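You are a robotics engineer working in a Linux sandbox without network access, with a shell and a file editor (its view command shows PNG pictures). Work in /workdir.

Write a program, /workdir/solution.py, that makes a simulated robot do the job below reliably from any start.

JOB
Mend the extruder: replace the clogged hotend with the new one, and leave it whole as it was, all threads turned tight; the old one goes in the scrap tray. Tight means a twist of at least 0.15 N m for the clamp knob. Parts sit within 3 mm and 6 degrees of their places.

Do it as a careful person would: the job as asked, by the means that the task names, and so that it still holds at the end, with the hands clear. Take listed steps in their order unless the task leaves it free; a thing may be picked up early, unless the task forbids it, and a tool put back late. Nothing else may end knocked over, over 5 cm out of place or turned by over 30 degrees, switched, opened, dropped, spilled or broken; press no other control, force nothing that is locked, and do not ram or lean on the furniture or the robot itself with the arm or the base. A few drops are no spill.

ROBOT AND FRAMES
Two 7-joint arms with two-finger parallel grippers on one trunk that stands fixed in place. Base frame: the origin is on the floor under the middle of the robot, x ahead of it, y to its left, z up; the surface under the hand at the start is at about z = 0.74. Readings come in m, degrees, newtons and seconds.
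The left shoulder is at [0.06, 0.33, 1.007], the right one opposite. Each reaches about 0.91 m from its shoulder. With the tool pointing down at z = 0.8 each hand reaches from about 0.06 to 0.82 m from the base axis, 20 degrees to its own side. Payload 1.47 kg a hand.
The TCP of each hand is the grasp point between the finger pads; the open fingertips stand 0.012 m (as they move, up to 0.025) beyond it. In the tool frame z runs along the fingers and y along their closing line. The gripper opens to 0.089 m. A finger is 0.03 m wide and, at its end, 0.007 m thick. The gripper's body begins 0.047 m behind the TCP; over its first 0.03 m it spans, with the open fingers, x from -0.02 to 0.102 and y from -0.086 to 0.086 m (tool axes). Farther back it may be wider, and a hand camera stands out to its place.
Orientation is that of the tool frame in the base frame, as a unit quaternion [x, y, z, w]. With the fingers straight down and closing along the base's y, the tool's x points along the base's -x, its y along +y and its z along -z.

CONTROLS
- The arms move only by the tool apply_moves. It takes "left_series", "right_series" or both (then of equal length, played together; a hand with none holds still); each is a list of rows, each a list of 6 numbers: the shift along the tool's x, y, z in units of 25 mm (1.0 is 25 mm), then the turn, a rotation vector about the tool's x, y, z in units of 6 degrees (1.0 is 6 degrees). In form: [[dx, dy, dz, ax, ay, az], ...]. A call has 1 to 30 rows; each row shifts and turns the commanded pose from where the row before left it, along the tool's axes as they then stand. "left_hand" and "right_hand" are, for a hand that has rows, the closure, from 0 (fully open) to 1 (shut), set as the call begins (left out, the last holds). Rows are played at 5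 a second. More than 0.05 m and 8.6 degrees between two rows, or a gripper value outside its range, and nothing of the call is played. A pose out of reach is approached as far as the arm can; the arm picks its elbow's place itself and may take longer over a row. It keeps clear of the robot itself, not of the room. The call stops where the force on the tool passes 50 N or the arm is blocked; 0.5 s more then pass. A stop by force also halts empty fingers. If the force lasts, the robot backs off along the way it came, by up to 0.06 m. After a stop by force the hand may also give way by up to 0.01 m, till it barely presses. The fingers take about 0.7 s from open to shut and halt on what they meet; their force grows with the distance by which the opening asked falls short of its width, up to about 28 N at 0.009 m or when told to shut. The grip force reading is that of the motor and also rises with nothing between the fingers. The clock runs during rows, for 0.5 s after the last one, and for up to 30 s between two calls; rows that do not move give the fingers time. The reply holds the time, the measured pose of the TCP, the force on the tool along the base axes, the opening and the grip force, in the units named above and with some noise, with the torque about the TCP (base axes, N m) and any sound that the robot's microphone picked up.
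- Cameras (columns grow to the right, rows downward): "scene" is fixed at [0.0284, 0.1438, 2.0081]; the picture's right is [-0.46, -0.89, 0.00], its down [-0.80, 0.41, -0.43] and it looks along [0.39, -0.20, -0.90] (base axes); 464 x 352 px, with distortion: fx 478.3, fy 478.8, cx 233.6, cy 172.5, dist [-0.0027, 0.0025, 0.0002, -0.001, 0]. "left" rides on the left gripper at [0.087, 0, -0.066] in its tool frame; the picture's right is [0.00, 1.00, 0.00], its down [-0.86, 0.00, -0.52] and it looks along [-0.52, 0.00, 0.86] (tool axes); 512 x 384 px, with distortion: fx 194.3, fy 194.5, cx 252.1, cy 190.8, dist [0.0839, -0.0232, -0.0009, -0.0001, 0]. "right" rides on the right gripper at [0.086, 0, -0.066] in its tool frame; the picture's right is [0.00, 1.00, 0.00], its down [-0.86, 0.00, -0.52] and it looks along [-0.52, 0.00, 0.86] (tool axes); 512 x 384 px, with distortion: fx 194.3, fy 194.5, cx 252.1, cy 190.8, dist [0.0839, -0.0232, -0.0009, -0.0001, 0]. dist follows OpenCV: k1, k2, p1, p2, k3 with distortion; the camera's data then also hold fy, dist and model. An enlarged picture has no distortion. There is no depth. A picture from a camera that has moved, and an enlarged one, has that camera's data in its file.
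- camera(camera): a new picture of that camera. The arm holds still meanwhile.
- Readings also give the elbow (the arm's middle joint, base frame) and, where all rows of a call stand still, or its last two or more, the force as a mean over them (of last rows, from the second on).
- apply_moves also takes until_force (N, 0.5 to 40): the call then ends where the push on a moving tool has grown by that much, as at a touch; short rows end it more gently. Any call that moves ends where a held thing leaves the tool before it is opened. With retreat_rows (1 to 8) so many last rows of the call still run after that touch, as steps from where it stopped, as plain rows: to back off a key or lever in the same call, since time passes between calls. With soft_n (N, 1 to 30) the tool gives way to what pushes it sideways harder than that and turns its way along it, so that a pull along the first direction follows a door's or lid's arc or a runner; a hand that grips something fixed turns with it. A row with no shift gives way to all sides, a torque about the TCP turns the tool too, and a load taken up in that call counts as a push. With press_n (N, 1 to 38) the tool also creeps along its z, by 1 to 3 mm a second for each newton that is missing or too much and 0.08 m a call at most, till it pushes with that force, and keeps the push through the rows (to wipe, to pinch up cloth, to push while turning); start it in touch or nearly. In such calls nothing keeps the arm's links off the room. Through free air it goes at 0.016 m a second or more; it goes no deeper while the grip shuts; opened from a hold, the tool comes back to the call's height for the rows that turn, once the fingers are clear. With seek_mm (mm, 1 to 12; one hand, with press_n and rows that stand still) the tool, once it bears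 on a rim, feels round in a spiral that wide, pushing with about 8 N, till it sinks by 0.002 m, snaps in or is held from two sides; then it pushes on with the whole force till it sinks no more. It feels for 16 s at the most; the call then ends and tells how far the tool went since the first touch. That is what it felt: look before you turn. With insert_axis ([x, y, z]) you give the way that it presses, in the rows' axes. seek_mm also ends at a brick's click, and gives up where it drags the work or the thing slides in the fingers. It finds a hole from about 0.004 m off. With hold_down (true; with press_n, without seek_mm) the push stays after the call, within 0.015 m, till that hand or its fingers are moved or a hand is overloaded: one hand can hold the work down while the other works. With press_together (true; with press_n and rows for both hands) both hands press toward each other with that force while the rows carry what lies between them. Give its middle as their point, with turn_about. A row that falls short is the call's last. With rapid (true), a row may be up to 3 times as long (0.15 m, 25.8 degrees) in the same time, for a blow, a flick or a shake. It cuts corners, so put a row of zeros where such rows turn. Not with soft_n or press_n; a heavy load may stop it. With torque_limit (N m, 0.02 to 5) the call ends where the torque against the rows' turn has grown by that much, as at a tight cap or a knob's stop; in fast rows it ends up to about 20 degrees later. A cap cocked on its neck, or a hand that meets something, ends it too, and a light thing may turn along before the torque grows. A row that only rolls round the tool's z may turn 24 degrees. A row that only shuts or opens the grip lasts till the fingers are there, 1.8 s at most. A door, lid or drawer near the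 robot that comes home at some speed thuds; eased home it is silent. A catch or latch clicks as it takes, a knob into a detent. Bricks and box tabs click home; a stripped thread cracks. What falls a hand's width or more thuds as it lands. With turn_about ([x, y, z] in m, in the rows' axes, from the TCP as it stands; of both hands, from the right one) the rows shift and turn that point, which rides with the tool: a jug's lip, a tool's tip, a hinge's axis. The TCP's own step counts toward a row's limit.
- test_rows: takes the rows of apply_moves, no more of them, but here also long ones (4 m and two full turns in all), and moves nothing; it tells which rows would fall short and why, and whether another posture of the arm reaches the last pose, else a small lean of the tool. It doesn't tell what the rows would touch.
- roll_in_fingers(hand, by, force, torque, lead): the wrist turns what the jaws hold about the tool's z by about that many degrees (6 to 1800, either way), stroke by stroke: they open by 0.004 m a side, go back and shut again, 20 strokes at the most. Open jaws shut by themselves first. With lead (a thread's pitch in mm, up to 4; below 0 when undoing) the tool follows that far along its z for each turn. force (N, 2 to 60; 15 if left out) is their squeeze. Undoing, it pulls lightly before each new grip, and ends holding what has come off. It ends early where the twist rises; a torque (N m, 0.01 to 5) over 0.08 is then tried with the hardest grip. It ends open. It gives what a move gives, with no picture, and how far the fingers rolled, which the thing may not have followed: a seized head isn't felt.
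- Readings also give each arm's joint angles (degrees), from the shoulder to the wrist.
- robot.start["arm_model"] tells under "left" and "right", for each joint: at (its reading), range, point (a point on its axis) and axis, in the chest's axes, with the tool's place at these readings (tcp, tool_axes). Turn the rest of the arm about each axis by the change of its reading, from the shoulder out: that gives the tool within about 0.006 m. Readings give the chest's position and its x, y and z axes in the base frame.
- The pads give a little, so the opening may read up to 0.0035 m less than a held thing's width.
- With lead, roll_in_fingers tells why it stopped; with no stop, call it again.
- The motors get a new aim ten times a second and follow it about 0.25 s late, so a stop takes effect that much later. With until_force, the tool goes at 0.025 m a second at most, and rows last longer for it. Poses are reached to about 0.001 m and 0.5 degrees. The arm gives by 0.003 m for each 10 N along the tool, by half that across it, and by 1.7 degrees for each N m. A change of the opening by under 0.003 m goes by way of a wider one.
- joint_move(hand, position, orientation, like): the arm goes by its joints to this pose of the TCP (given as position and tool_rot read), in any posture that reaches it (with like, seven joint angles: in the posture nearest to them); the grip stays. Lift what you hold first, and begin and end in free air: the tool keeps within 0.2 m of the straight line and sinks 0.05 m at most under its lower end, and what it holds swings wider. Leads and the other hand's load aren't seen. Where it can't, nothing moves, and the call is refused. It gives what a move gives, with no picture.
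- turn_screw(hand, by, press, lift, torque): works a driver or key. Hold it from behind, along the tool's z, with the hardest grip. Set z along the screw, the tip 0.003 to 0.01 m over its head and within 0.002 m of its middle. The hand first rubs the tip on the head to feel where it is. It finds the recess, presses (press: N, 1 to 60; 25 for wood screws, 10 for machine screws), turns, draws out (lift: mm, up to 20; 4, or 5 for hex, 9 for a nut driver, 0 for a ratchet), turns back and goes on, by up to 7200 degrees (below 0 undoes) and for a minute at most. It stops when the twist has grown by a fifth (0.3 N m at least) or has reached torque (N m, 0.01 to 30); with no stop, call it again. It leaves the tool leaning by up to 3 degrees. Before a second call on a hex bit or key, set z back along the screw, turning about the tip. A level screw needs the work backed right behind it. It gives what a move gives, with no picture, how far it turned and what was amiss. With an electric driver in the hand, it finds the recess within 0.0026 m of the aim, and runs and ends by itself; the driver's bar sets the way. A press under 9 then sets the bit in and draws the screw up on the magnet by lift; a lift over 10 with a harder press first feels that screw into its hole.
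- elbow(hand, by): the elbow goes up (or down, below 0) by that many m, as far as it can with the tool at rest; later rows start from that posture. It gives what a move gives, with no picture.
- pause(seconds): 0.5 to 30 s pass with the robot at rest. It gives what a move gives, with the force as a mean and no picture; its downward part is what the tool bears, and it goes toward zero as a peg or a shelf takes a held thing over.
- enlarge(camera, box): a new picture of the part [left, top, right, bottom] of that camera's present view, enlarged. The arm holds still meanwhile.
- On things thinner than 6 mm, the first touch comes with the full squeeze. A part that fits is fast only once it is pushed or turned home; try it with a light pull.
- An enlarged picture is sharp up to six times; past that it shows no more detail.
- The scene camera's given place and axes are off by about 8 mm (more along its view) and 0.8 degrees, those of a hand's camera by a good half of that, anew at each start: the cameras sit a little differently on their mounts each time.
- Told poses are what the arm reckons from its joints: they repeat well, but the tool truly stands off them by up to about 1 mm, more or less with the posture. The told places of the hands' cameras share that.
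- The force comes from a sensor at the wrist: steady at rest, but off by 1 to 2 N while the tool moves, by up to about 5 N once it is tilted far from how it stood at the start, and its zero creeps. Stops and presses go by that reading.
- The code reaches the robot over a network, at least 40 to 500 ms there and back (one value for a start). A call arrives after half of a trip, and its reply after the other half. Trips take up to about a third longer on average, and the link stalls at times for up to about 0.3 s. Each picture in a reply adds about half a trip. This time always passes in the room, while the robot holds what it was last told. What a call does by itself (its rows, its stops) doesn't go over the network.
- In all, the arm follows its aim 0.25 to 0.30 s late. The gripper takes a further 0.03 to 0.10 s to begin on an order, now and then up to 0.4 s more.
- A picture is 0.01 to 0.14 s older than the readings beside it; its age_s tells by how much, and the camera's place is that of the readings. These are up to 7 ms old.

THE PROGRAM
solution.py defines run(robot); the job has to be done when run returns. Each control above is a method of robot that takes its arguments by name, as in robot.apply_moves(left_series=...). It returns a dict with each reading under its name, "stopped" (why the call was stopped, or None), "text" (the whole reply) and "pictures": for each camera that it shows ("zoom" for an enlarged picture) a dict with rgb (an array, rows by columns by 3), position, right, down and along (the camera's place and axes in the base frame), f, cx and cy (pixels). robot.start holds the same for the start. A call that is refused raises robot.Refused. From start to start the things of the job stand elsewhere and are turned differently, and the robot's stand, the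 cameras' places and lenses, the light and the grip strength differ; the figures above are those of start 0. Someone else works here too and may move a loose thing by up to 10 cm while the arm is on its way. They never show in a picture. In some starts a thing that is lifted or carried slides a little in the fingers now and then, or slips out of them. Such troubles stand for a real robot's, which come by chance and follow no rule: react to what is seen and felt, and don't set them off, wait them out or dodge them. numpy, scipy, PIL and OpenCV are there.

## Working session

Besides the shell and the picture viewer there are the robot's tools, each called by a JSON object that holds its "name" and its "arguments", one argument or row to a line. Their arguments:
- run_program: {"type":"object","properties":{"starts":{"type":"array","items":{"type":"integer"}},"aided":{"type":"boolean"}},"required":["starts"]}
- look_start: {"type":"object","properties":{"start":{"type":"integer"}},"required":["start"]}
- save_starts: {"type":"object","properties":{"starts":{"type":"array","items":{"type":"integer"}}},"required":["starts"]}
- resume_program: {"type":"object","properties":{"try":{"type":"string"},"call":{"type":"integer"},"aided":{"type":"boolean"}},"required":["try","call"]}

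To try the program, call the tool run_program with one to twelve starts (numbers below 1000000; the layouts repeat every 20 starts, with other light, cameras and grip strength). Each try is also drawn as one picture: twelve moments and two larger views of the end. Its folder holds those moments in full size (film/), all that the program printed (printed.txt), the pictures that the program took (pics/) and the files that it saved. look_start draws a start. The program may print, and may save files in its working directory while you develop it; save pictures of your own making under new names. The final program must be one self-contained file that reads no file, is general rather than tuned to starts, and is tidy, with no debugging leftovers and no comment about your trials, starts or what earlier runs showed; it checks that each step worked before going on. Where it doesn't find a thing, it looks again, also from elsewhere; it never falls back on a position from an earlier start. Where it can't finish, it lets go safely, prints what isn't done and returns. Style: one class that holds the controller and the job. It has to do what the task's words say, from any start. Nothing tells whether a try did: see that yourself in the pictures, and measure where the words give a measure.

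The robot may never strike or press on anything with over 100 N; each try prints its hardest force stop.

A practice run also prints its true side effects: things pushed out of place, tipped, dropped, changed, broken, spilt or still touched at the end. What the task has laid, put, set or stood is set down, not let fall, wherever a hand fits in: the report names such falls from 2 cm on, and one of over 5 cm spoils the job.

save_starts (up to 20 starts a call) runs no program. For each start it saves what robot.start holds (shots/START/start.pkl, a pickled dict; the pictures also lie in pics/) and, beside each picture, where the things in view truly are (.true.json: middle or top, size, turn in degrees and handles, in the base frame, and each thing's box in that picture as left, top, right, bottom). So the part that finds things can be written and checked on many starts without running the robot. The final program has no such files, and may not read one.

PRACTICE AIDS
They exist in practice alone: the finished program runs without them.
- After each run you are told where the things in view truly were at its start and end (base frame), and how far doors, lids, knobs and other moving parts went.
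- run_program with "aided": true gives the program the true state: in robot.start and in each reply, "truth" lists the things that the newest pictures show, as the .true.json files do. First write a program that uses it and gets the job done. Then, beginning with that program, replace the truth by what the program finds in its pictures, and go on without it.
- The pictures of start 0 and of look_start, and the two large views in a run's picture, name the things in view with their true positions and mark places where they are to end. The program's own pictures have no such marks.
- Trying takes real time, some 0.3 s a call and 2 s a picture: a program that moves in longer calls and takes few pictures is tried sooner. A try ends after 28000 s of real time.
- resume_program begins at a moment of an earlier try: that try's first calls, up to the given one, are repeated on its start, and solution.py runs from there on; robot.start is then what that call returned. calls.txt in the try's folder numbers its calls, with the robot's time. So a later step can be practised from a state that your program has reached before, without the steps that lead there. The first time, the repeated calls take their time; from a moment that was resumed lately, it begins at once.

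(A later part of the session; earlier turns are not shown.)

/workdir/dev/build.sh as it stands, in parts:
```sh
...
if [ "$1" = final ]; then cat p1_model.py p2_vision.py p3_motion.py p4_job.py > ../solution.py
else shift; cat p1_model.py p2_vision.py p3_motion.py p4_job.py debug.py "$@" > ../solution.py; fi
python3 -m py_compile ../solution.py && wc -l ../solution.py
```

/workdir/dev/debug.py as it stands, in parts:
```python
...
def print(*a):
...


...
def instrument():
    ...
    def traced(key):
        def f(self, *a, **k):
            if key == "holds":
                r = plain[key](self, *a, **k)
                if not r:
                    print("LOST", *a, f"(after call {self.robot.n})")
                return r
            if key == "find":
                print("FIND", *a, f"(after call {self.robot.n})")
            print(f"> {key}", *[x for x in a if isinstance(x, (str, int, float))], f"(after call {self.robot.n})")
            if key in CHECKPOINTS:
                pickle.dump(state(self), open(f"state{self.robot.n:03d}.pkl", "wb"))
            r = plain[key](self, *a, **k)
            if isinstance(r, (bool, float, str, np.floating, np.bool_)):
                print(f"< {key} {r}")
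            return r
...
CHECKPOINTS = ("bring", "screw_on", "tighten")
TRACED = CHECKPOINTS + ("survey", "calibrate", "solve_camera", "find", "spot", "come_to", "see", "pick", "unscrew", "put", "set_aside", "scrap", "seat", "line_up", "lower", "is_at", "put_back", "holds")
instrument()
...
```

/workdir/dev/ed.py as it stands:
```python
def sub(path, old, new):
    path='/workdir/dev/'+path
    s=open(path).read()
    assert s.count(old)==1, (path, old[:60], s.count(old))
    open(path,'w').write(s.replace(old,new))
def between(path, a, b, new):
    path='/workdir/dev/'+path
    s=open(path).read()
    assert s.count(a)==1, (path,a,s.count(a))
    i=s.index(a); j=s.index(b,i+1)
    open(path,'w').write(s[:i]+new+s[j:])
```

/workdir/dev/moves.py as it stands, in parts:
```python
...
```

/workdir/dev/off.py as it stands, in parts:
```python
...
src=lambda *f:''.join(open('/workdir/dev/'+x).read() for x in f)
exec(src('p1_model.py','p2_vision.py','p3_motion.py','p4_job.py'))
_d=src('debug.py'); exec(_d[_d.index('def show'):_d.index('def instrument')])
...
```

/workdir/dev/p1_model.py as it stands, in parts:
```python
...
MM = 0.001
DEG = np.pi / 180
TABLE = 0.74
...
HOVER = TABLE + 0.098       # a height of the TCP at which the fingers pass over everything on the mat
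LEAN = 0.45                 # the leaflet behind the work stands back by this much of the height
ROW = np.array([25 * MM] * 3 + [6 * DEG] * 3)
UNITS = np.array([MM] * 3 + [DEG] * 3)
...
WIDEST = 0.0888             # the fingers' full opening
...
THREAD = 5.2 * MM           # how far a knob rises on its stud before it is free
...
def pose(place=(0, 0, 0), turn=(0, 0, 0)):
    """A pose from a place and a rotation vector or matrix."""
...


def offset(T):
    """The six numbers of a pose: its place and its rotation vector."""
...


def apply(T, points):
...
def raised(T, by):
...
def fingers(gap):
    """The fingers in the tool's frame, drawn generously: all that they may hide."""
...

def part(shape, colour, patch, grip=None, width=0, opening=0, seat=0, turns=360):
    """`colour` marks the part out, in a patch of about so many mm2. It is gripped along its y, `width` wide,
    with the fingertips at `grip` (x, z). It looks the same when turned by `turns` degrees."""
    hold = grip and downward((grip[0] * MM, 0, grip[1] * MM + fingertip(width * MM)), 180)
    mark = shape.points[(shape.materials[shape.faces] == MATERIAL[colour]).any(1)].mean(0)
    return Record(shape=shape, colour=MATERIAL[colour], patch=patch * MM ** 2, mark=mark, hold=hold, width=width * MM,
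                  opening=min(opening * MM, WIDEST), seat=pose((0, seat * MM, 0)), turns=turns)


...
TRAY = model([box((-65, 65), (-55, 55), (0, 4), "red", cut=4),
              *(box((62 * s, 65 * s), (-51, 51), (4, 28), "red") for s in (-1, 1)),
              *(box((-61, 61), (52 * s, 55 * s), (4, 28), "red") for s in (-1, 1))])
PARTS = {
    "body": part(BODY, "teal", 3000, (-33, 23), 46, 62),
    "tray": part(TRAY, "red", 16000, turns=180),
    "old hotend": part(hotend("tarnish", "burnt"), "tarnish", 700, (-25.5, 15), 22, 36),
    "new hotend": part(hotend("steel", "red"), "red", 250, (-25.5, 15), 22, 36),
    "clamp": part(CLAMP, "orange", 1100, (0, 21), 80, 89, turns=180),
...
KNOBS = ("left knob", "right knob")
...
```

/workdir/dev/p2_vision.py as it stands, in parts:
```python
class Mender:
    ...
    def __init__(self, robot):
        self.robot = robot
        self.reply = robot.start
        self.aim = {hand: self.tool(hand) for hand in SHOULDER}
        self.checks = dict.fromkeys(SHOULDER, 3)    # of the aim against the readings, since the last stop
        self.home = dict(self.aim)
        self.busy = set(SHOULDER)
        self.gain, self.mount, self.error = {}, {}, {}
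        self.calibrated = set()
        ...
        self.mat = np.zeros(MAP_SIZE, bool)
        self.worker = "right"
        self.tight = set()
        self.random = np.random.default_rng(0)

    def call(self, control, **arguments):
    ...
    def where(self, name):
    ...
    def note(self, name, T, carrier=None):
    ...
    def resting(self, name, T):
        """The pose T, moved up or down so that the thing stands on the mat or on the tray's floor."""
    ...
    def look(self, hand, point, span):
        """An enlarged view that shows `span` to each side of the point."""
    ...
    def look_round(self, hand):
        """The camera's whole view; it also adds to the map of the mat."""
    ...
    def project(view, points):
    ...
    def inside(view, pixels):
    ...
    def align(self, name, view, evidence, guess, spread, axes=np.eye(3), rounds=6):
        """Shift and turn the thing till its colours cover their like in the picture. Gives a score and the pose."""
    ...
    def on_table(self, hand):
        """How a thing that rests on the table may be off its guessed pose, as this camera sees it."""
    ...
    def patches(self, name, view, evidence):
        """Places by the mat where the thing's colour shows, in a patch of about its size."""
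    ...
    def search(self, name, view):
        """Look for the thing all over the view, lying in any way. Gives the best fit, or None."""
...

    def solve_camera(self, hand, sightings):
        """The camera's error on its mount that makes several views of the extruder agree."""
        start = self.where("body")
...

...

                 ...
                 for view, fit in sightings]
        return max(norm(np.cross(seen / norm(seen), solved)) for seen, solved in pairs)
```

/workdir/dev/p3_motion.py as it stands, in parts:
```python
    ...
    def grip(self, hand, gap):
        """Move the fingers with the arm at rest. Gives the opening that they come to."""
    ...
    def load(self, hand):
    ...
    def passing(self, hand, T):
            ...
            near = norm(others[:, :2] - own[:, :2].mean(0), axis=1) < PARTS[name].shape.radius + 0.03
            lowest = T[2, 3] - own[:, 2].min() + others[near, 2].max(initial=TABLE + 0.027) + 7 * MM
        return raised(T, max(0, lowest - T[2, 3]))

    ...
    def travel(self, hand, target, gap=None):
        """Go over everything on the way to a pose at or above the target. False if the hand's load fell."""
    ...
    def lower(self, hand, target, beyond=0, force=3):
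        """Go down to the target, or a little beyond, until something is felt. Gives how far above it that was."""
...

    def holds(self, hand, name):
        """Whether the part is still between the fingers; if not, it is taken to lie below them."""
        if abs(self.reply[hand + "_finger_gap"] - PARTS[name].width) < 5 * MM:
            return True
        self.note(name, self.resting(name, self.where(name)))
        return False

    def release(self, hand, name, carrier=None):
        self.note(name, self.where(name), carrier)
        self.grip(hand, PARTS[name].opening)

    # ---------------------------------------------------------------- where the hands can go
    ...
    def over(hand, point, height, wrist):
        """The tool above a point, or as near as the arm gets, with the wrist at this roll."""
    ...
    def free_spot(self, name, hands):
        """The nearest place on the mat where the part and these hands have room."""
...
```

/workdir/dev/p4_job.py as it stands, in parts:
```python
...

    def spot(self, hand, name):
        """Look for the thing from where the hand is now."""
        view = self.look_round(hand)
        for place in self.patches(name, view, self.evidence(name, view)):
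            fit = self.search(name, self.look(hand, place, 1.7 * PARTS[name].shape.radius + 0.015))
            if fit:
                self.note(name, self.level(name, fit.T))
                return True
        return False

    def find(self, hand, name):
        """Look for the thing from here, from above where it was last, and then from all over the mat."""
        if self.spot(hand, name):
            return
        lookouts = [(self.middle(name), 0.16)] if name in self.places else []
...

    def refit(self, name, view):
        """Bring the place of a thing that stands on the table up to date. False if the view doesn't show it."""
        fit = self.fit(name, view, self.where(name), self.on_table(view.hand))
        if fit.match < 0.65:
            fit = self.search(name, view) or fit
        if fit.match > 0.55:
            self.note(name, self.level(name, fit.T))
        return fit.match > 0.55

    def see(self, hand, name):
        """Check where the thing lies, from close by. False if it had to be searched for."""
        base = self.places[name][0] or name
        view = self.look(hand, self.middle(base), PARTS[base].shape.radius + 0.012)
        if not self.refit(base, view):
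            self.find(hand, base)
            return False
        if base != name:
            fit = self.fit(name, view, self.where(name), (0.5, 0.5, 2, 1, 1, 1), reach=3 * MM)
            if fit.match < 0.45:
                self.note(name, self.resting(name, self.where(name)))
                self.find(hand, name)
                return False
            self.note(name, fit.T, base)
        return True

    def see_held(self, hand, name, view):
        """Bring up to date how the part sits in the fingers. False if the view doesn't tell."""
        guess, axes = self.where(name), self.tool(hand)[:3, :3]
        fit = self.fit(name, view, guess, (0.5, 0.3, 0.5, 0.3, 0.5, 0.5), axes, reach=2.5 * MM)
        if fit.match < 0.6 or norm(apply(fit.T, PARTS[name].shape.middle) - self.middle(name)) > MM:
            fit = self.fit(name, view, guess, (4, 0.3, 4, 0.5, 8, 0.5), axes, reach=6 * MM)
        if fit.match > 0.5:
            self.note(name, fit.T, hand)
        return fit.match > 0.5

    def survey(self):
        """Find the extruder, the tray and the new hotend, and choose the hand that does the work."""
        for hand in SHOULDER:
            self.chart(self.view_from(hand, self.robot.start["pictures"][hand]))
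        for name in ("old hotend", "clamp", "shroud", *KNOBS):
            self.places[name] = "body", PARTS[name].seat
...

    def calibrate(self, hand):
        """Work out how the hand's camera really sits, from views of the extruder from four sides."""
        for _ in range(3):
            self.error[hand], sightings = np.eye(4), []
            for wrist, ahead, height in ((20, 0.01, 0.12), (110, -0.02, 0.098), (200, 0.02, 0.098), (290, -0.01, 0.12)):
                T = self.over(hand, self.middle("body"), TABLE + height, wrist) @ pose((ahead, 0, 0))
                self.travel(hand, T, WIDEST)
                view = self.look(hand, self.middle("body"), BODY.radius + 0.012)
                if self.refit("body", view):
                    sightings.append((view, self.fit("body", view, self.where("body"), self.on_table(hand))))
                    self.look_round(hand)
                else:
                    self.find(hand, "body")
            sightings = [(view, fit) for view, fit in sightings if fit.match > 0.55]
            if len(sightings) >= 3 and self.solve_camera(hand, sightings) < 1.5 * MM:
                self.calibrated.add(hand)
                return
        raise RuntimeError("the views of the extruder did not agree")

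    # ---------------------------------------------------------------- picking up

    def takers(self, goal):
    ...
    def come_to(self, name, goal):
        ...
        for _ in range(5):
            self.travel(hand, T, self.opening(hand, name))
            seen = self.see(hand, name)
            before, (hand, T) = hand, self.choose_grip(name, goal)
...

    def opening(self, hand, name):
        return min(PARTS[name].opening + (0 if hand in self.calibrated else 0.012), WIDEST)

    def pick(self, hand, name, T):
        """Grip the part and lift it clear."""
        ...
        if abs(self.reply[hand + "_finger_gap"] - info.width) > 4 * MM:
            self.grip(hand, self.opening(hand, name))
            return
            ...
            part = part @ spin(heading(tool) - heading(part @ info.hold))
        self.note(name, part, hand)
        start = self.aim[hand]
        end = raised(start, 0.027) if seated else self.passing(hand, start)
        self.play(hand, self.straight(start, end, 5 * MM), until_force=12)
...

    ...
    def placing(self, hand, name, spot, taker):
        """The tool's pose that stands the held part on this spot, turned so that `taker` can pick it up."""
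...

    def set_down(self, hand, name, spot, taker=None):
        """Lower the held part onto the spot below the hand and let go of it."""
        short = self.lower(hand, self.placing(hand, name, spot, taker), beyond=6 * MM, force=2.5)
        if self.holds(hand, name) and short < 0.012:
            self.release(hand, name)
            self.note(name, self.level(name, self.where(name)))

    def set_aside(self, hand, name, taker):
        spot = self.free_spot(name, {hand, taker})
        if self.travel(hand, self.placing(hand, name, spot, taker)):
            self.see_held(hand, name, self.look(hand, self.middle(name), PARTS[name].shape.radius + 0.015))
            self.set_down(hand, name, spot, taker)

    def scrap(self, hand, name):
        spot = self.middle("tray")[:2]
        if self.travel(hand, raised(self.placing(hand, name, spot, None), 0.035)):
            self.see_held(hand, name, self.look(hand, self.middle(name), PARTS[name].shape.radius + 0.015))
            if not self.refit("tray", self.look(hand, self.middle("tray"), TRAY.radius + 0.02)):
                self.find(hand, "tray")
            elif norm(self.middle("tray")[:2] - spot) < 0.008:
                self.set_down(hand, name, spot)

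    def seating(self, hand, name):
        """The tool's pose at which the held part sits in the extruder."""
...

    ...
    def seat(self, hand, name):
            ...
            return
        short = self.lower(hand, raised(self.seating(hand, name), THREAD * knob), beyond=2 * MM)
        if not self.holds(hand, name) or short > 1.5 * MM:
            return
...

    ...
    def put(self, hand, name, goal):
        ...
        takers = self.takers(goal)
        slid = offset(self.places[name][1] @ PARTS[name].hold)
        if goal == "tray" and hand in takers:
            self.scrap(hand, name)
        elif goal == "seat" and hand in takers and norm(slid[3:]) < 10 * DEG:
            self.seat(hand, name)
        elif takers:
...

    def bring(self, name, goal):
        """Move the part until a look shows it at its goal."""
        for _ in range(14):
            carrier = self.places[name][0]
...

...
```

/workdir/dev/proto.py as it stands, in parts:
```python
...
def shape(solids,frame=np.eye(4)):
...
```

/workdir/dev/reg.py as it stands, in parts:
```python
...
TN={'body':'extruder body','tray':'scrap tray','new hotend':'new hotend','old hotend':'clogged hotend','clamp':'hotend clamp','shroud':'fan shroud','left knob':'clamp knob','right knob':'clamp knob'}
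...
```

```bash
cd /workdir/dev; python3 - <<'E'
from ed import *
sub('p1_model.py','"tarnish", 700, (-25.5, 15)','"tarnish", 700, (-25.5, 11.5)')
sub('p1_model.py','"red", 250, (-25.5, 15)','"red", 250, (-25.5, 11.5)')
sub('p1_model.py','LEAN = 0.45','SLIDE = 16 * MM             # left free under a carried part, which may slide down in the fingers\nLEAN = 0.45')
sub('p2_vision.py','        self.tight = set()\n','        self.tight = set()\n        self.misses = 0             # tries at seating the held part since it was gripped\n')
between('p2_vision.py','    def solve_camera(','        return max(norm(np.cross','''    def solve_camera(self, hand, name, sightings):
        """Set the camera's error on its mount so that several views of a thing agree. Gives what is left over."""
        start, middle = self.where(name), PARTS[name].shape.middle
        roots = [np.linalg.cholesky(fit.known + 1e-6 * np.eye(6)).T for _, fit in sightings]

        def misfit(x):
            error, thing = pose(x[:3], x[3:6]), start @ pose((*x[6:8], 0), (0, 0, x[8]))
            rows = [x[:3] / (5 * MM), x[3:6] / (0.5 * DEG)]
            for (view, fit), root in zip(sightings, roots):
                seen = view.T @ inv(view.told @ error) @ thing
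                rows.append(root @ offset(inv(fit.about) @ seen @ inv(fit.T) @ fit.about) / 2)
            return np.concatenate(rows)

        x = least_squares(misfit, np.zeros(9), x_scale=MM, loss="soft_l1").x
        self.error[hand] = pose(x[:3], x[3:6])
        self.note(name, start @ pose((*x[6:8], 0), (0, 0, x[8])))
        pairs = [(apply(inv(view.T) @ fit.T, middle), apply(inv(view.told @ self.error[hand]), self.middle(name)))
                 for view, fit in sightings]
''')
sub('p3_motion.py','others[near, 2].max(initial=TABLE + 0.027) + 7 * MM','others[near, 2].max(initial=TABLE + 0.012) + SLIDE')
between('p3_motion.py','    def holds(self','    def release(','''    def holds(self, hand, name):
        """Whether the part is still between the fingers; if not, it is taken to lie below them."""
        if abs(self.reply[hand + "_finger_gap"] - PARTS[name].width) < 5 * MM:
            return True
        if norm(offset(inv(self.where("body") @ PARTS[name].seat) @ self.where(name))[:2]) < 0.01:
            self.places[name] = "body", PARTS[name].seat
        else:
            self.note(name, self.resting(name, self.where(name)))
        return False

''')
between('p4_job.py','    def refit(self','    def survey(','''    def refit(self, name, view):
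        """Bring the place of a thing that stands on the table up to date. False if the view doesn't show it."""
        fit = self.fit(name, view, self.where(name), self.on_table(view.hand))
        if fit.match < 0.7:
            fit = max(fit, self.search(name, view) or fit, key=lambda fit: fit.match)
        if fit.match > 0.55:
            self.note(name, self.level(name, fit.T))
        return fit.match > 0.55

    def see(self, hand, name):
        """Check where the thing lies, from close by. False if it had to be searched for."""
        base = self.places[name][0] or name
        view = self.look(hand, self.middle(base), PARTS[base].shape.radius + 0.012)
        if not self.refit(base, view):
            self.find(hand, base)
            return False
        if base != name:
            fit = self.fit(name, view, self.where(name), np.array([0.7, 0.7, 2, 1, 1, 1]), reach=3 * MM)
            if fit.match < 0.45:
                self.note(name, self.resting(name, self.where(name)))
                self.find(hand, name)
                return False
            self.note(name, fit.T, base)
        return True

    def see_held(self, hand, name, view):
        """Bring up to date how the part sits in the fingers. False if the view doesn't tell."""
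        guess, axes = self.where(name), self.tool(hand)[:3, :3]
        fit = self.fit(name, view, guess, np.array([0.7, 0.7, 0.5, 0.3, 0.4, 0.5]), axes, reach=2.5 * MM)
        if fit.match < 0.75 or norm(fit.change[:3]) > 1.5 * MM:
            evidence = self.evidence(name, view)
            for down in (0, 8 * MM):
                T = raised(guess, -down)
                for spread in ([5, 0.7, 5, 0.3, 6, 0.5], [2, 0.7, 2, 0.3, 2, 0.5]):
                    T = self.align(name, view, evidence, T, np.array(spread), axes)[1]
                level = np.c_[guess[:, :3], (*apply(T, PARTS[name].shape.middle) - guess[:3, :3] @ PARTS[name].shape.middle, 1)]
                for start, pitch, doubt in ((level, 0.7, 0), (T, 5, 0.1)):
                    slid = self.fit(name, view, start, np.array([3, 0.7, 3, 0.3, pitch, 0.5]), axes, reach=3 * MM)
                    slid.match -= doubt
                    fit = max(fit, slid, key=lambda fit: fit.match)
        if fit.match > 0.55:
            self.note(name, fit.T, hand)
        return fit.match > 0.55

''')
between('p4_job.py','    def calibrate(self','    # ---------------------------------------------------------------- picking up','''    def calibrate(self, hand):
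        """Work out how the hand's camera really sits, from views of one thing from four sides."""
        name = "body" if hand == self.worker else "tray"
        for _ in range(3):
            self.error[hand], sightings = np.eye(4), []
            for wrist, ahead, height in ((20, 0.01, 0.12), (110, -0.02, 0.1), (200, 0.02, 0.1), (290, -0.01, 0.12)):
                T = self.over(hand, self.middle(name), TABLE + height, wrist) @ pose((ahead, 0, 0))
                self.travel(hand, T, WIDEST)
                view = self.look(hand, self.middle(name), PARTS[name].shape.radius + 0.012)
                if self.refit(name, view):
                    sightings.append((view, self.fit(name, view, self.where(name), self.on_table(hand))))
                    self.look_round(hand)
                else:
                    self.find(hand, name)
            sightings = [(view, fit) for view, fit in sightings if fit.match > 0.55]
            if len(sightings) >= 3 and self.solve_camera(hand, name, sightings) < 1.5 * MM:
                self.calibrated.add(hand)
                return
        raise RuntimeError(f"the {hand} camera's views of the {name} did not agree")

''')
sub('p4_job.py','''            self.travel(hand, T, self.opening(hand, name))
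            seen''','''            if hand not in self.calibrated:
                self.calibrate(hand)
            self.travel(hand, T, PARTS[name].opening)
            seen''')
between('p4_job.py','    def opening(self','    def pick(','')
sub('p4_job.py','self.grip(hand, self.opening(hand, name))','self.grip(hand, info.opening)')
sub('p4_job.py','''        self.note(name, part, hand)
        start = self.aim[hand]
''','''        self.note(name, part, hand)
        self.misses, start = 0, self.aim[hand]
''')
sub('p4_job.py','''        short = self.lower(hand, raised(self.seating(hand, name), THREAD * knob), beyond=2 * MM)
''','''        self.misses += 1
        short = self.lower(hand, raised(self.seating(hand, name), THREAD * knob), beyond=2 * MM)
''')
sub('p4_job.py','''        slid = offset(self.places[name][1] @ PARTS[name].hold)
''','''        slid = offset(self.places[name][1] @ PARTS[name].hold)
        firm = self.misses < 2 and norm(slid[3:]) < 10 * DEG and slid[2] < (3 if name in KNOBS else 8) * MM
''')
sub('p4_job.py','and norm(slid[3:]) < 10 * DEG:\n            self.seat','and firm:\n            self.seat')
sub('p4_job.py','for _ in range(14):','for _ in range(24):')
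E
grep -n "slid" p4_job.py | head; cat > t12.py <<'E'
# see_held on saved views
from off import *
from reg import TN
from multiprocessing import Pool
def one(p):
    d=pickle.load(open(p,'rb')); st=d['state']; hand=d['hand']
    name=next((n for n,(c,_) in st['places'].items() if c==hand),None)
    if not name or name=='body' or hand not in st['calibrated'] and 'start33/v120' not in p: return
    m,v,tr=load(p); m.random=np.random.default_rng(0)
    if v.f<215: return
    ts=[t for t in tr if t['name']==TN[name]]
    if not ts: return
    tool=m.tool(hand); t=min(ts,key=lambda t:norm(np.array(t['centre'])-tool[:3,3]))
    if not m.inside(v,m.project(v,m.middle(name))[0]) or np.degrees(np.arccos(-tool[2,2]))>2: return
    out=[]; base=m.where(name)
    for shift in ((0,0,0),(0,0,.006),(.003,0,.012)):
        m.note(name,pose(-tool[:3,:3]@shift)@base,hand)
        ok=m.see_held(hand,name,v)
        e=tool[:3,:3].T@(m.middle(name)-t['centre'])*1000
        out.append((ok,*e,np.degrees(np.arccos(np.clip(m.where(name)[2,2],-1,1)))))
    return p[18:-4],name,np.array(out,float)
if __name__=='__main__':
    with Pool(2) as P: R=[r for r in P.map(one,sorted(glob.glob('/workdir/runs/012*/v*.pkl')),8) if r]
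    for name in PARTS:
        rs=[r for r in R if r[1]==name]
        if not rs: continue
        A=np.array([r[2] for r in rs]); print(name,len(rs),'ok',A[:,:,0].mean(0).round(2),'sd vs first',np.std(A[:,1:,1:4]-A[:,:1,1:4],axis=0).round(1).tolist(),'tilt',A[:,:,4].max(0).round(1))
        for r in rs:
            if not r[2][:,0].all() or abs(r[2][:,1:4]).max()>3.5 or r[2][:,4].max()>3: print('    ',r[0],r[2].round(0).astype(int).tolist())
E
export OMP_NUM_THREADS=1 OPENBLAS_NUM_THREADS=1; time python3 t12.py | cut -c1-170 | head -50
```

```text
64:                    slid = self.fit(name, view, start, np.array([3, 0.7, 3, 0.3, pitch, 0.5]), axes, reach=3 * MM)
65:                    slid.match -= doubt
66:                    fit = max(fit, slid, key=lambda fit: fit.match)
345:        slid = offset(self.places[name][1] @ PARTS[name].hold)
346:        firm = self.misses < 2 and norm(slid[3:]) < 10 * DEG and slid[2] < (3 if name in KNOBS else 8) * MM
374:        """Turning the knobs drags the extruder round a little: slide it back, unless someone has moved it."""
old hotend 24 ok [1.   1.   0.88] sd vs first [[1.0, 0.1, 1.2], [1.1, 0.3, 4.2]] tilt [1.1 1.5 1.6]
     start30/v125r [[1, 3, -1, 1, 1], [1, 3, -1, 1, 1], [1, 5, -1, 0, 0]]
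     start30/v127r [[1, 4, -1, 0, 0], [1, 1, -1, 0, 0], [1, 3, -1, 1, 0]]
     start30/v128r [[1, 2, -1, 1, 0], [1, 5, -1, -4, 1], [1, -1, -1, -1, 0]]
     start31/v119r [[1, 2, -1, 0, 0], [1, 3, -1, 0, 0], [0, -1, 0, -12, 0]]
     start31/v121r [[1, 1, -1, 1, 1], [1, 1, -1, 1, 1], [0, -1, 0, -12, 0]]
     start31/v122r [[1, 2, -1, 1, 0], [1, 0, -1, 3, 1], [0, -1, 0, -11, 0]]
     start32/v110r [[1, 4, 0, 1, 0], [1, 4, 0, 1, 0], [1, 4, 0, 1, 0]]
     start33/v120l [[1, -2, 1, -4, 1], [1, -2, 1, -5, 1], [1, -1, 1, -5, 2]]
     start34/v113r [[1, 4, 0, 2, 0], [1, 3, 0, 2, 0], [1, 3, 0, 2, 0]]
new hotend 22 ok [1. 1. 1.] sd vs first [[0.7, 0.0, 0.6], [0.7, 0.0, 0.6]] tilt [0.6 1.  1. ]
     start23/v128r [[1, 4, 0, 0, 0], [1, 4, 0, 0, 0], [1, 4, 0, 0, 0]]
     start29/v134r [[1, 4, 1, -2, 0], [1, 1, 1, 0, 0], [1, 1, 1, 0, 0]]
     start29/v136r [[1, 4, 1, -2, 0], [1, 2, 1, 0, 0], [1, 2, 1, 0, 0]]
     start30/v143r [[1, 4, 1, 0, 0], [1, 3, 1, 0, 0], [1, 3, 1, 0, 0]]
     start31/v133r [[1, -4, 0, 0, 0], [1, -4, 0, 1, 0], [1, -4, 0, 1, 0]]
     start34/v124r [[1, 4, 0, 0, 0], [1, 3, 0, 1, 0], [1, 3, 0, 1, 0]]
     start36/v124r [[1, -4, 1, 0, 0], [1, -5, 1, 1, 0], [1, -5, 1, 1, 0]]
clamp 19 ok [1. 1. 1.] sd vs first [[0.4, 0.0, 0.3], [0.4, 0.0, 0.3]] tilt [0.4 0.5 0.5]
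shroud 27 ok [1. 1. 1.] sd vs first [[0.1, 0.0, 0.1], [0.1, 0.0, 0.1]] tilt [0.6 0.6 0.6]
left knob 19 ok [1. 1. 1.] sd vs first [[0.8, 0.0, 0.8], [1.0, 0.1, 0.9]] tilt [0.5 0.4 0.4]
right knob 25 ok [1. 1. 1.] sd vs first [[0.5, 0.1, 0.5], [0.6, 0.1, 0.5]] tilt [0.4 0.5 0.5]
real	1m37.767s
user	3m6.799s
sys	0m3.901s
```

```bash
cd /workdir/dev; python3 - <<'E'
from ed import *
between('p4_job.py','    def spot(self','    def find(','''    def spot(self, hand, name):
        """Look for the thing from where the hand is now."""
        view = self.look_round(hand)
        for place in self.patches(name, view, self.evidence(name, view)):
            view = self.look(hand, place, 1.7 * PARTS[name].shape.radius + 0.015)
            if name in self.places and PARTS[name].seat is not None and self.on_seat(name, view):
                return True
            fit = self.search(name, view)
            if fit:
                self.note(name, self.level(name, fit.T))
                return True
        return False

''')
between('p4_job.py','    def see(self','    def see_held(','''    def on_seat(self, name, view):
        """Bring up to date how the part sits in the extruder. False if the view doesn't show it there."""
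        seat, spread = self.where("body") @ PARTS[name].seat, np.array([0.7, 0.7, 2, 1, 1, 1])
        fit = self.fit(name, view, seat, spread, reach=3 * MM)
        if fit.match < 0.7:
            fit = max(fit, self.fit(name, view, raised(seat, THREAD), spread, reach=3 * MM), key=lambda fit: fit.match)
        if fit.match > 0.5:
            self.note(name, fit.T, "body")
        return fit.match > 0.5

    def see(self, hand, name):
        """Check where the thing lies, from close by. False if it had to be searched for."""
        base = self.places[name][0] or name
        view = self.look(hand, self.middle(base), PARTS[base].shape.radius + 0.012)
        if not self.refit(base, view):
            self.find(hand, base)
        elif base == name or self.on_seat(name, view):
            return True
        else:
            self.note(name, self.resting(name, self.where(name)))
            self.find(hand, name)
        return False

''')
sub('p1_model.py','opening=0, seat=0, turns=360)','opening=0, seat=0, turns=360)')
sub('p4_job.py','if name in self.places and PARTS[name].seat is not None and self.on_seat','if name in self.places and name not in ("body", "tray") and self.on_seat')
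between('p4_job.py','    def set_down(self','    def seating(','''    def set_down(self, hand, name, spot, taker=None):
        """Lower the held part onto the spot below the hand and let go of it."""
        seen = self.see_held(hand, name, self.look(hand, self.middle(name), PARTS[name].shape.radius + 0.02))
        short = self.lower(hand, self.placing(hand, name, spot, taker), beyond=6 * MM, force=2.5)
        if self.holds(hand, name) and short < (0.01 if seen else 0.02):
            self.release(hand, name)
            self.note(name, self.level(name, self.where(name)))

    def set_aside(self, hand, name, taker):
        spot = self.free_spot(name, {hand, taker})
        if self.travel(hand, self.placing(hand, name, spot, taker)):
            self.set_down(hand, name, spot, taker)

    def scrap(self, hand, name):
        spot = self.middle("tray")[:2]
        if self.travel(hand, self.placing(hand, name, spot, None)):
            if not self.refit("tray", self.look(hand, self.middle("tray"), TRAY.radius + 0.02)):
                self.find(hand, "tray")
            elif norm(self.middle("tray")[:2] - spot) < 0.008:
                self.set_down(hand, name, spot)

''')
sub('debug.py','''                if not r:
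                    print("LOST", *a, f"(after call {self.robot.n})")
''','''                if not r:
                    print("LOST", *a, f"(after call {self.robot.n})")
''')
sub('debug.py','''            if isinstance(r, (bool,''','''            if key == "solve_camera":
                print("  camera", a[0], np.round(offset(self.error[a[0]]) / UNITS, 2), round(r * 1000, 2))
            if key == "see_held":
                s = offset(self.places[a[1]][1] @ PARTS[a[1]].hold) / UNITS
                if not r or s[2] > 2.5 or norm(s[3:]) > 3:
                    print("SLID", a[1], r, np.round(s).astype(int), f"(call {self.robot.n})")
            if isinstance(r, (bool,''')
sub('debug.py','"put_back", "holds")','"put_back", "holds", "see_held")')
E
sed -n '/def passing/,/def route/p' p3_motion.py; ./build.sh dev
```

```text
    def passing(self, hand, T):
        """The pose T, raised if need be so that the hand and its load pass over what lies below."""
        name, lowest = self.load(hand), HOVER
        if name:
            own = apply(T @ self.places[name][1], PARTS[name].shape.points)
            others = np.vstack([self.outline(other) for other in self.places if other != name])
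            near = norm(others[:, :2] - own[:, :2].mean(0), axis=1) < PARTS[name].shape.radius + 0.03
            lowest = T[2, 3] - own[:, 2].min() + others[near, 2].max(initial=TABLE + 0.012) + SLIDE
        return raised(T, max(0, lowest - T[2, 3]))

    def route(self, hand, target):
1359 ../solution.py
```

{"name": "run_program", "arguments": {
  "starts": [27,32,33,38,37,39,40,41],
  "aided": true
}}

```text
start 27: the program ran to its end; ended at 693 s after 318 calls; force stops 0; side effects: none; picture: runs/013_start27/film.png
truly, at the start (base frame, m): extruder body middle [0.623, -0.154, 0.761], turned -27.0 degrees; new hotend middle [0.666, 0.0, 0.751], turned 166.0 degrees; hotend clamp middle [0.618, -0.165, 0.765], turned -27.0 degrees; fan shroud middle [0.608, -0.185, 0.766], turned -27.0 degrees; clamp knob middle [0.592, -0.152, 0.787], turned -27.0 degrees; clamp knob middle [0.644, -0.178, 0.787], turned -27.0 degrees; clogged hotend middle [0.605, -0.19, 0.759], turned -27.0 degrees; scrap top [0.575, 0.18, 0.744], turned -90.0 degrees; scrap tray middle [0.575, 0.18, 0.754], turned -90.0 degrees; plug-in relay middle [0.566, 0.325, 0.764], turned -90.0 degrees; terminal plug middle [0.614, 0.344, 0.759], turned -90.0 degrees; blade fuse middle [0.566, 0.37, 0.759], turned -90.0 degrees; parts stand middle [0.59, 0.37, 0.748], turned -90.0 degrees; leaflet middle [0.811, -0.038, 0.873], turned -90.0 degrees; blade fuse middle [0.566, 0.415, 0.759], turned -90.0 degrees; terminal plug middle [0.614, 0.396, 0.759], turned -90.0 degrees
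truly, at the end (base frame, m): extruder body middle [0.622, -0.154, 0.761], turned -27.0 degrees; new hotend middle [0.604, -0.189, 0.759], turned -27.0 degrees; hotend clamp middle [0.617, -0.165, 0.765], turned -27.0 degrees; fan shroud middle [0.607, -0.184, 0.766], turned -27.0 degrees; clamp knob middle [0.591, -0.152, 0.787], turned 134.0 degrees; clamp knob middle [0.642, -0.178, 0.787], turned -81.0 degrees; clogged hotend middle [0.574, 0.179, 0.755], turned -19.0 degrees; scrap top [0.575, 0.18, 0.744], turned -90.0 degrees; leaflet middle [0.811, -0.038, 0.873], turned -90.0 degrees; blade fuse middle [0.566, 0.415, 0.759], turned -90.0 degrees; blade fuse middle [0.566, 0.37, 0.759], turned -90.0 degrees; plug-in relay middle [0.566, 0.325, 0.764], turned -90.0 degrees; terminal plug middle [0.614, 0.396, 0.759], turned -90.0 degrees; parts stand middle [0.59, 0.37, 0.748], turned -90.0 degrees; terminal plug middle [0.614, 0.344, 0.759], turned -90.0 degrees; scrap tray middle [0.575, 0.18, 0.754], turned -90.0 degrees
SLID old hotend True [-2  0  3  0  1  0] (call 108)
SLID old hotend True [  1   0   1   0   0 180] (call 143)
The left knob bears a twist of 0.21 N m.
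The right knob bears a twist of 0.22 N m.
The extruder is mended, and the old hotend lies in the scrap tray.

start 32: the program ran to its end; ended at 694 s after 313 calls; force stops 0; side effects: none; picture: runs/013_start32/film.png
truly, at the start (base frame, m): extruder body middle [0.651, -0.197, 0.761], turned -72.0 degrees; new hotend middle [0.522, -0.132, 0.751], turned 174.0 degrees; hotend clamp middle [0.64, -0.201, 0.765], turned -72.0 degrees; fan shroud middle [0.619, -0.207, 0.766], turned -72.0 degrees; clamp knob middle [0.631, -0.173, 0.787], turned -72.0 degrees; clamp knob middle [0.648, -0.229, 0.787], turned -72.0 degrees; clogged hotend middle [0.614, -0.209, 0.759], turned -72.0 degrees; scrap top [0.625, 0.08, 0.744], turned -90.0 degrees; scrap tray middle [0.625, 0.08, 0.754], turned -90.0 degrees; plug-in relay middle [0.616, 0.225, 0.764], turned -90.0 degrees; blade fuse middle [0.616, 0.27, 0.759], turned -90.0 degrees; terminal plug middle [0.664, 0.244, 0.759], turned -90.0 degrees; parts stand middle [0.64, 0.27, 0.748], turned -90.0 degrees; blade fuse middle [0.616, 0.315, 0.759], turned -90.0 degrees; terminal plug middle [0.664, 0.296, 0.759], turned -90.0 degrees
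truly, at the end (base frame, m): extruder body middle [0.652, -0.197, 0.761], turned -73.0 degrees; new hotend middle [0.614, -0.208, 0.759], turned -72.0 degrees; hotend clamp middle [0.639, -0.201, 0.765], turned -73.0 degrees; fan shroud middle [0.62, -0.207, 0.766], turned -73.0 degrees; clamp knob middle [0.631, -0.172, 0.787], turned 137.0 degrees; clamp knob middle [0.648, -0.228, 0.787], turned -145.0 degrees; clogged hotend middle [0.621, 0.073, 0.755], turned -40.0 degrees; scrap top [0.625, 0.08, 0.744], turned -90.0 degrees; scrap tray middle [0.625, 0.08, 0.754], turned -90.0 degrees; leaflet middle [0.963, -0.063, 0.873], turned -89.0 degrees; blade fuse middle [0.616, 0.315, 0.759], turned -90.0 degrees; blade fuse middle [0.616, 0.27, 0.759], turned -90.0 degrees; plug-in relay middle [0.616, 0.225, 0.764], turned -90.0 degrees; terminal plug middle [0.664, 0.296, 0.759], turned -90.0 degrees; parts stand middle [0.64, 0.27, 0.748], turned -90.0 degrees
SLID old hotend True [-2  1  3  0  0  0] (call 110)
SLID old hotend True [  -2    0   -2    1    0 -179] (call 157)
The left knob bears a twist of 0.21 N m.
The right knob bears a twist of 0.20 N m.
The extruder is mended, and the old hotend lies in the scrap tray.

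start 33: the program ran to its end; ended at 621 s after 285 calls; force stops 0; side effects: none; picture: runs/013_start33/film.png
truly, at the start (base frame, m): extruder body middle [0.701, -0.084, 0.761], turned -74.0 degrees; new hotend middle [0.513, -0.061, 0.751], turned 150.0 degrees; hotend clamp middle [0.689, -0.087, 0.765], turned -74.0 degrees; fan shroud middle [0.669, -0.093, 0.766], turned -74.0 degrees; clamp knob middle [0.681, -0.059, 0.787], turned -74.0 degrees; clamp knob middle [0.697, -0.115, 0.787], turned -74.0 degrees; clogged hotend middle [0.663, -0.095, 0.759], turned -74.0 degrees; scrap top [0.625, 0.18, 0.744], turned -90.0 degrees; scrap tray middle [0.625, 0.18, 0.754], turned -90.0 degrees; plug-in relay middle [0.616, 0.325, 0.764], turned -90.0 degrees; blade fuse middle [0.616, 0.37, 0.759], turned -90.0 degrees; terminal plug middle [0.664, 0.344, 0.759], turned -90.0 degrees; blade fuse middle [0.616, 0.415, 0.759], turned -90.0 degrees; parts stand middle [0.64, 0.37, 0.748], turned -90.0 degrees; terminal plug middle [0.664, 0.396, 0.759], turned -90.0 degrees
truly, at the end (base frame, m): extruder body middle [0.7, -0.084, 0.761], turned -74.0 degrees; new hotend middle [0.662, -0.094, 0.759], turned -74.0 degrees; hotend clamp middle [0.689, -0.087, 0.765], turned -74.0 degrees; fan shroud middle [0.668, -0.094, 0.766], turned -73.0 degrees; clamp knob middle [0.68, -0.059, 0.787], turned 126.0 degrees; clamp knob middle [0.696, -0.115, 0.787], turned -125.0 degrees; clogged hotend middle [0.623, 0.178, 0.755], turned -36.0 degrees; scrap top [0.625, 0.18, 0.744], turned -90.0 degrees; leaflet middle [0.914, -0.156, 0.873], turned -91.0 degrees; scrap tray middle [0.625, 0.18, 0.754], turned -90.0 degrees; plug-in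 relay middle [0.616, 0.325, 0.764], turned -90.0 degrees; parts stand middle [0.64, 0.37, 0.748], turned -90.0 degrees; terminal plug middle [0.664, 0.396, 0.759], turned -90.0 degrees; terminal plug middle [0.664, 0.344, 0.759], turned -90.0 degrees
SLID old hotend True [  -1    1   -1    0    0 -180] (call 133)
The left knob bears a twist of 0.22 N m.
The right knob bears a twist of 0.21 N m.
The extruder is mended, and the old hotend lies in the scrap tray.

start 38: the program ran to its end; ended at 306 s after 118 calls; force stops 0; side effects: none; picture: runs/013_start38/film.png
truly, at the start (base frame, m): extruder body middle [0.693, -0.18, 0.761], turned -49.0 degrees; new hotend middle [0.709, -0.044, 0.751], turned 3.0 degrees; hotend clamp middle [0.683, -0.188, 0.765], turned -49.0 degrees; fan shroud middle [0.667, -0.203, 0.766], turned -49.0 degrees; clamp knob middle [0.664, -0.167, 0.787], turned -49.0 degrees; clamp knob middle [0.702, -0.21, 0.787], turned -49.0 degrees; clogged hotend middle [0.663, -0.206, 0.759], turned -49.0 degrees; scrap top [0.515, -0.19, 0.744], turned -19.0 degrees; plug-in relay middle [0.566, 0.175, 0.764], turned -90.0 degrees; blade fuse middle [0.566, 0.22, 0.759], turned -90.0 degrees; scrap tray middle [0.515, -0.19, 0.754], turned -19.0 degrees; terminal plug middle [0.614, 0.194, 0.759], turned -90.0 degrees; blade fuse middle [0.566, 0.265, 0.759], turned -90.0 degrees; parts stand middle [0.59, 0.22, 0.748], turned -90.0 degrees; terminal plug middle [0.614, 0.246, 0.759], turned -90.0 degrees
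truly, at the end (base frame, m): extruder body middle [0.692, -0.179, 0.761], turned -39.0 degrees; new hotend middle [0.709, -0.044, 0.751], turned 3.0 degrees; hotend clamp middle [0.55, -0.035, 0.746], turned -25.0 degrees; fan shroud middle [0.59, -0.346, 0.758], turned -55.0 degrees; clamp knob middle [0.62, -0.09, 0.751], turned 96.0 degrees; clamp knob middle [0.68, -0.3, 0.751], turned 84.0 degrees; clogged hotend middle [0.514, -0.196, 0.755], turned -40.0 degrees; scrap top [0.515, -0.19, 0.744], turned -19.0 degrees; scrap tray middle [0.515, -0.19, 0.754], turned -19.0 degrees; leaflet middle [0.898, -0.265, 0.873], turned -84.0 degrees; blade fuse middle [0.566, 0.265, 0.759], turned -90.0 degrees; plug-in relay middle [0.566, 0.175, 0.764], turned -90.0 degrees; blade fuse middle [0.566, 0.22, 0.759], turned -90.0 degrees; stepper driver middle [0.568, 0.622, 0.756], turned -96.0 degrees; terminal plug middle [0.614, 0.194, 0.759], turned -90.0 degrees; terminal plug middle [0.614, 0.246, 0.759], turned -90.0 degrees
SLID old hotend True [-1  1  3  0  0  0] (call 113)
Stopped: the new hotend lies out of reach.
Not done: the new hotend has not been fitted.
Not done: the clamp has not been fitted.
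Not done: the shroud has not been fitted.
Not done: the left knob has not been fitted.
Not done: the right knob has not been fitted.

start 37: the program ran to its end; ended at 265 s after 95 calls; force stops 0; side effects: none; picture: runs/013_start37/film.png
truly, at the start (base frame, m): extruder body middle [0.52, -0.202, 0.761], turned -75.0 degrees; new hotend middle [0.617, -0.08, 0.751], turned 89.0 degrees; hotend clamp middle [0.508, -0.205, 0.765], turned -75.0 degrees; fan shroud middle [0.487, -0.211, 0.766], turned -75.0 degrees; clamp knob middle [0.5, -0.177, 0.787], turned -75.0 degrees; clamp knob middle [0.515, -0.233, 0.787], turned -75.0 degrees; clogged hotend middle [0.481, -0.212, 0.759], turned -75.0 degrees; scrap top [0.563, 0.03, 0.744], turned 152.0 degrees; scrap tray middle [0.563, 0.03, 0.754], turned 152.0 degrees; leaflet middle [0.774, -0.119, 0.873], turned -92.0 degrees; plug-in relay middle [0.516, 0.325, 0.764], turned -90.0 degrees; terminal plug middle [0.564, 0.344, 0.759], turned -90.0 degrees; blade fuse middle [0.516, 0.37, 0.759], turned -90.0 degrees; thumb nut middle [0.661, 0.34, 0.751], turned 90.0 degrees; parts stand middle [0.54, 0.37, 0.748], turned -90.0 degrees
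truly, at the end (base frame, m): extruder body middle [0.522, -0.2, 0.761], turned -69.0 degrees; new hotend middle [0.617, -0.08, 0.751], turned 89.0 degrees; hotend clamp middle [0.511, -0.205, 0.765], turned -69.0 degrees; fan shroud middle [0.378, -0.223, 0.758], turned -67.0 degrees; clamp knob middle [0.449, -0.109, 0.751], turned 70.0 degrees; clamp knob middle [0.51, -0.314, 0.751], turned 56.0 degrees; clogged hotend middle [0.485, -0.214, 0.759], turned -69.0 degrees; scrap top [0.563, 0.03, 0.744], turned 152.0 degrees; scrap tray middle [0.563, 0.03, 0.754], turned 152.0 degrees; blade fuse middle [0.516, 0.415, 0.759], turned -90.0 degrees; blade fuse middle [0.516, 0.37, 0.759], turned -90.0 degrees; plug-in relay middle [0.516, 0.325, 0.764], turned -90.0 degrees; terminal plug middle [0.564, 0.396, 0.759], turned -90.0 degrees; parts stand middle [0.54, 0.37, 0.748], turned -90.0 degrees; terminal plug middle [0.564, 0.344, 0.759], turned -90.0 degrees; leaflet middle [0.774, -0.119, 0.873], turned -92.0 degrees
Stopped: the right arm did not get where it had to go.
Not done: the shroud has not been taken off.
Not done: the clamp has not been taken off.
Not done: the old hotend has not been put in the scrap tray.
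Not done: the new hotend has not been fitted.
Not done: the clamp has not been fitted.
Not done: the shroud has not been fitted.
Not done: the left knob has not been fitted.
Not done: the right knob has not been fitted.
The shroud could not be set aside: the right arm did not get where it had to go.

start 39: the program ran to its end; ended at 66 s after 46 calls; force stops 0; side effects: none; picture: runs/013_start39/film.png
truly, at the start (base frame, m): extruder body middle [0.603, -0.282, 0.761], turned -114.0 degrees; new hotend middle [0.522, -0.145, 0.751], turned -143.0 degrees; hotend clamp middle [0.592, -0.277, 0.765], turned -114.0 degrees; fan shroud middle [0.572, -0.268, 0.766], turned -114.0 degrees; clamp knob middle [0.603, -0.25, 0.787], turned -114.0 degrees; clamp knob middle [0.58, -0.303, 0.787], turned -114.0 degrees; clogged hotend middle [0.567, -0.266, 0.759], turned -114.0 degrees; scrap top [0.524, 0.014, 0.744], turned 97.0 degrees; scrap tray middle [0.524, 0.014, 0.754], turned 97.0 degrees; plug-in relay middle [0.516, 0.175, 0.764], turned -90.0 degrees; blade fuse middle [0.516, 0.22, 0.759], turned -90.0 degrees; terminal plug middle [0.564, 0.194, 0.759], turned -90.0 degrees; blade fuse middle [0.516, 0.265, 0.759], turned -90.0 degrees; parts stand middle [0.54, 0.22, 0.748], turned -90.0 degrees; terminal plug middle [0.564, 0.246, 0.759], turned -90.0 degrees; leaflet middle [0.803, -0.175, 0.873], turned -93.0 degrees
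truly, at the end (base frame, m): extruder body middle [0.603, -0.282, 0.761], turned -114.0 degrees; new hotend middle [0.522, -0.145, 0.751], turned -143.0 degrees; hotend clamp middle [0.592, -0.277, 0.765], turned -114.0 degrees; fan shroud middle [0.572, -0.268, 0.766], turned -114.0 degrees; clamp knob middle [0.603, -0.25, 0.787], turned -114.0 degrees; clamp knob middle [0.58, -0.303, 0.787], turned -114.0 degrees; clogged hotend middle [0.567, -0.266, 0.759], turned -114.0 degrees; scrap top [0.524, 0.014, 0.744], turned 97.0 degrees; leaflet middle [0.803, -0.175, 0.873], turned -93.0 degrees; scrap tray middle [0.524, 0.014, 0.754], turned 97.0 degrees; blade fuse middle [0.516, 0.265, 0.759], turned -90.0 degrees; blade fuse middle [0.516, 0.22, 0.759], turned -90.0 degrees; stepper driver middle [0.518, 0.622, 0.756], turned -96.0 degrees; terminal plug middle [0.564, 0.246, 0.759], turned -90.0 degrees; plug-in relay middle [0.516, 0.175, 0.764], turned -90.0 degrees; parts stand middle [0.54, 0.22, 0.748], turned -90.0 degrees
Stopped: the right camera's views of the body did not agree.
Not done: the left knob has not been taken off.
Not done: the right knob has not been taken off.
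Not done: the shroud has not been taken off.
Not done: the clamp has not been taken off.
Not done: the old hotend has not been put in the scrap tray.
Not done: the new hotend has not been fitted.
Not done: the clamp has not been fitted.
Not done: the shroud has not been fitted.
Not done: the left knob has not been fitted.
Not done: the right knob has not been fitted.

start 40: the program ran to its end; ended at 615 s after 289 calls; force stops 0; side effects: none; picture: runs/013_start40/film.png
truly, at the start (base frame, m): extruder body middle [0.459, -0.135, 0.761], turned -122.0 degrees; new hotend middle [0.489, -0.011, 0.751], turned 155.0 degrees; hotend clamp middle [0.448, -0.129, 0.765], turned -122.0 degrees; fan shroud middle [0.43, -0.117, 0.766], turned -122.0 degrees; clamp knob middle [0.463, -0.104, 0.787], turned -122.0 degrees; clamp knob middle [0.433, -0.153, 0.787], turned -122.0 degrees; clogged hotend middle [0.425, -0.114, 0.759], turned -122.0 degrees; scrap top [0.525, 0.13, 0.744], turned -90.0 degrees; scrap tray middle [0.525, 0.13, 0.754], turned -90.0 degrees; plug-in relay middle [0.516, 0.275, 0.764], turned -90.0 degrees; terminal plug middle [0.564, 0.294, 0.759], turned -90.0 degrees; blade fuse middle [0.516, 0.32, 0.759], turned -90.0 degrees; parts stand middle [0.54, 0.32, 0.748], turned -90.0 degrees; terminal plug middle [0.564, 0.346, 0.759], turned -90.0 degrees; blade fuse middle [0.516, 0.365, 0.759], turned -90.0 degrees; thumb nut middle [0.661, 0.29, 0.751], turned 90.0 degrees
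truly, at the end (base frame, m): extruder body middle [0.46, -0.136, 0.761], turned -122.0 degrees; new hotend middle [0.427, -0.114, 0.759], turned -122.0 degrees; hotend clamp middle [0.449, -0.129, 0.765], turned -122.0 degrees; fan shroud middle [0.431, -0.117, 0.766], turned -122.0 degrees; clamp knob middle [0.465, -0.104, 0.787], turned 142.0 degrees; clamp knob middle [0.434, -0.154, 0.787], turned -178.0 degrees; clogged hotend middle [0.524, 0.134, 0.755], turned -160.0 degrees; scrap top [0.525, 0.13, 0.744], turned -90.0 degrees; scrap tray middle [0.525, 0.13, 0.754], turned -90.0 degrees; blade fuse middle [0.516, 0.365, 0.759], turned -90.0 degrees; blade fuse middle [0.516, 0.32, 0.759], turned -90.0 degrees; plug-in relay middle [0.516, 0.275, 0.764], turned -90.0 degrees; terminal plug middle [0.564, 0.346, 0.759], turned -90.0 degrees; parts stand middle [0.54, 0.32, 0.748], turned -90.0 degrees; leaflet middle [0.78, -0.218, 0.873], turned -87.0 degrees; terminal plug middle [0.564, 0.294, 0.759], turned -90.0 degrees
The left knob bears a twist of 0.20 N m.
The right knob bears a twist of 0.21 N m.
The extruder is mended, and the old hotend lies in the scrap tray.

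start 41: the program ran to its end; ended at 607 s after 262 calls; force stops 0; side effects: none; picture: runs/013_start41/film.png
truly, at the start (base frame, m): extruder body middle [0.633, -0.284, 0.761], turned -160.0 degrees; new hotend middle [0.562, -0.152, 0.751], turned -151.0 degrees; hotend clamp middle [0.629, -0.272, 0.765], turned -160.0 degrees; fan shroud middle [0.622, -0.252, 0.766], turned -160.0 degrees; clamp knob middle [0.656, -0.262, 0.787], turned -160.0 degrees; clamp knob middle [0.602, -0.282, 0.787], turned -160.0 degrees; clogged hotend middle [0.62, -0.247, 0.759], turned -160.0 degrees; scrap top [0.575, 0.03, 0.744], turned -90.0 degrees; scrap tray middle [0.575, 0.03, 0.754], turned -90.0 degrees; plug-in relay middle [0.566, 0.175, 0.764], turned -90.0 degrees; terminal plug middle [0.614, 0.194, 0.759], turned -90.0 degrees; blade fuse middle [0.566, 0.22, 0.759], turned -90.0 degrees; parts stand middle [0.59, 0.22, 0.748], turned -90.0 degrees; terminal plug middle [0.614, 0.246, 0.759], turned -90.0 degrees; thumb nut middle [0.711, 0.19, 0.751], turned 90.0 degrees; blade fuse middle [0.566, 0.265, 0.759], turned -90.0 degrees
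truly, at the end (base frame, m): extruder body middle [0.633, -0.284, 0.761], turned -160.0 degrees; new hotend middle [0.619, -0.246, 0.759], turned -159.0 degrees; hotend clamp middle [0.628, -0.272, 0.765], turned -160.0 degrees; fan shroud middle [0.622, -0.252, 0.766], turned -160.0 degrees; clamp knob middle [0.656, -0.262, 0.787], turned 122.0 degrees; clamp knob middle [0.602, -0.282, 0.787], turned 138.0 degrees; clogged hotend middle [0.579, 0.034, 0.755], turned -152.0 degrees; scrap top [0.575, 0.03, 0.744], turned -90.0 degrees; leaflet middle [0.887, -0.151, 0.873], turned -84.0 degrees; scrap tray middle [0.575, 0.03, 0.754], turned -90.0 degrees; blade fuse middle [0.566, 0.265, 0.759], turned -90.0 degrees; blade fuse middle [0.566, 0.22, 0.759], turned -90.0 degrees; terminal plug middle [0.614, 0.246, 0.759], turned -90.0 degrees; plug-in relay middle [0.566, 0.175, 0.764], turned -90.0 degrees; parts stand middle [0.59, 0.22, 0.748], turned -90.0 degrees
SLID shroud True [ 0 -1  3  0 -1  1] (call 151)
SLID shroud True [ 0  0  3  0 -1  0] (call 153)
The left knob bears a twist of 0.21 N m.
The right knob bears a twist of 0.22 N m.
The extruder is mended, and the old hotend lies in the scrap tray.
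```

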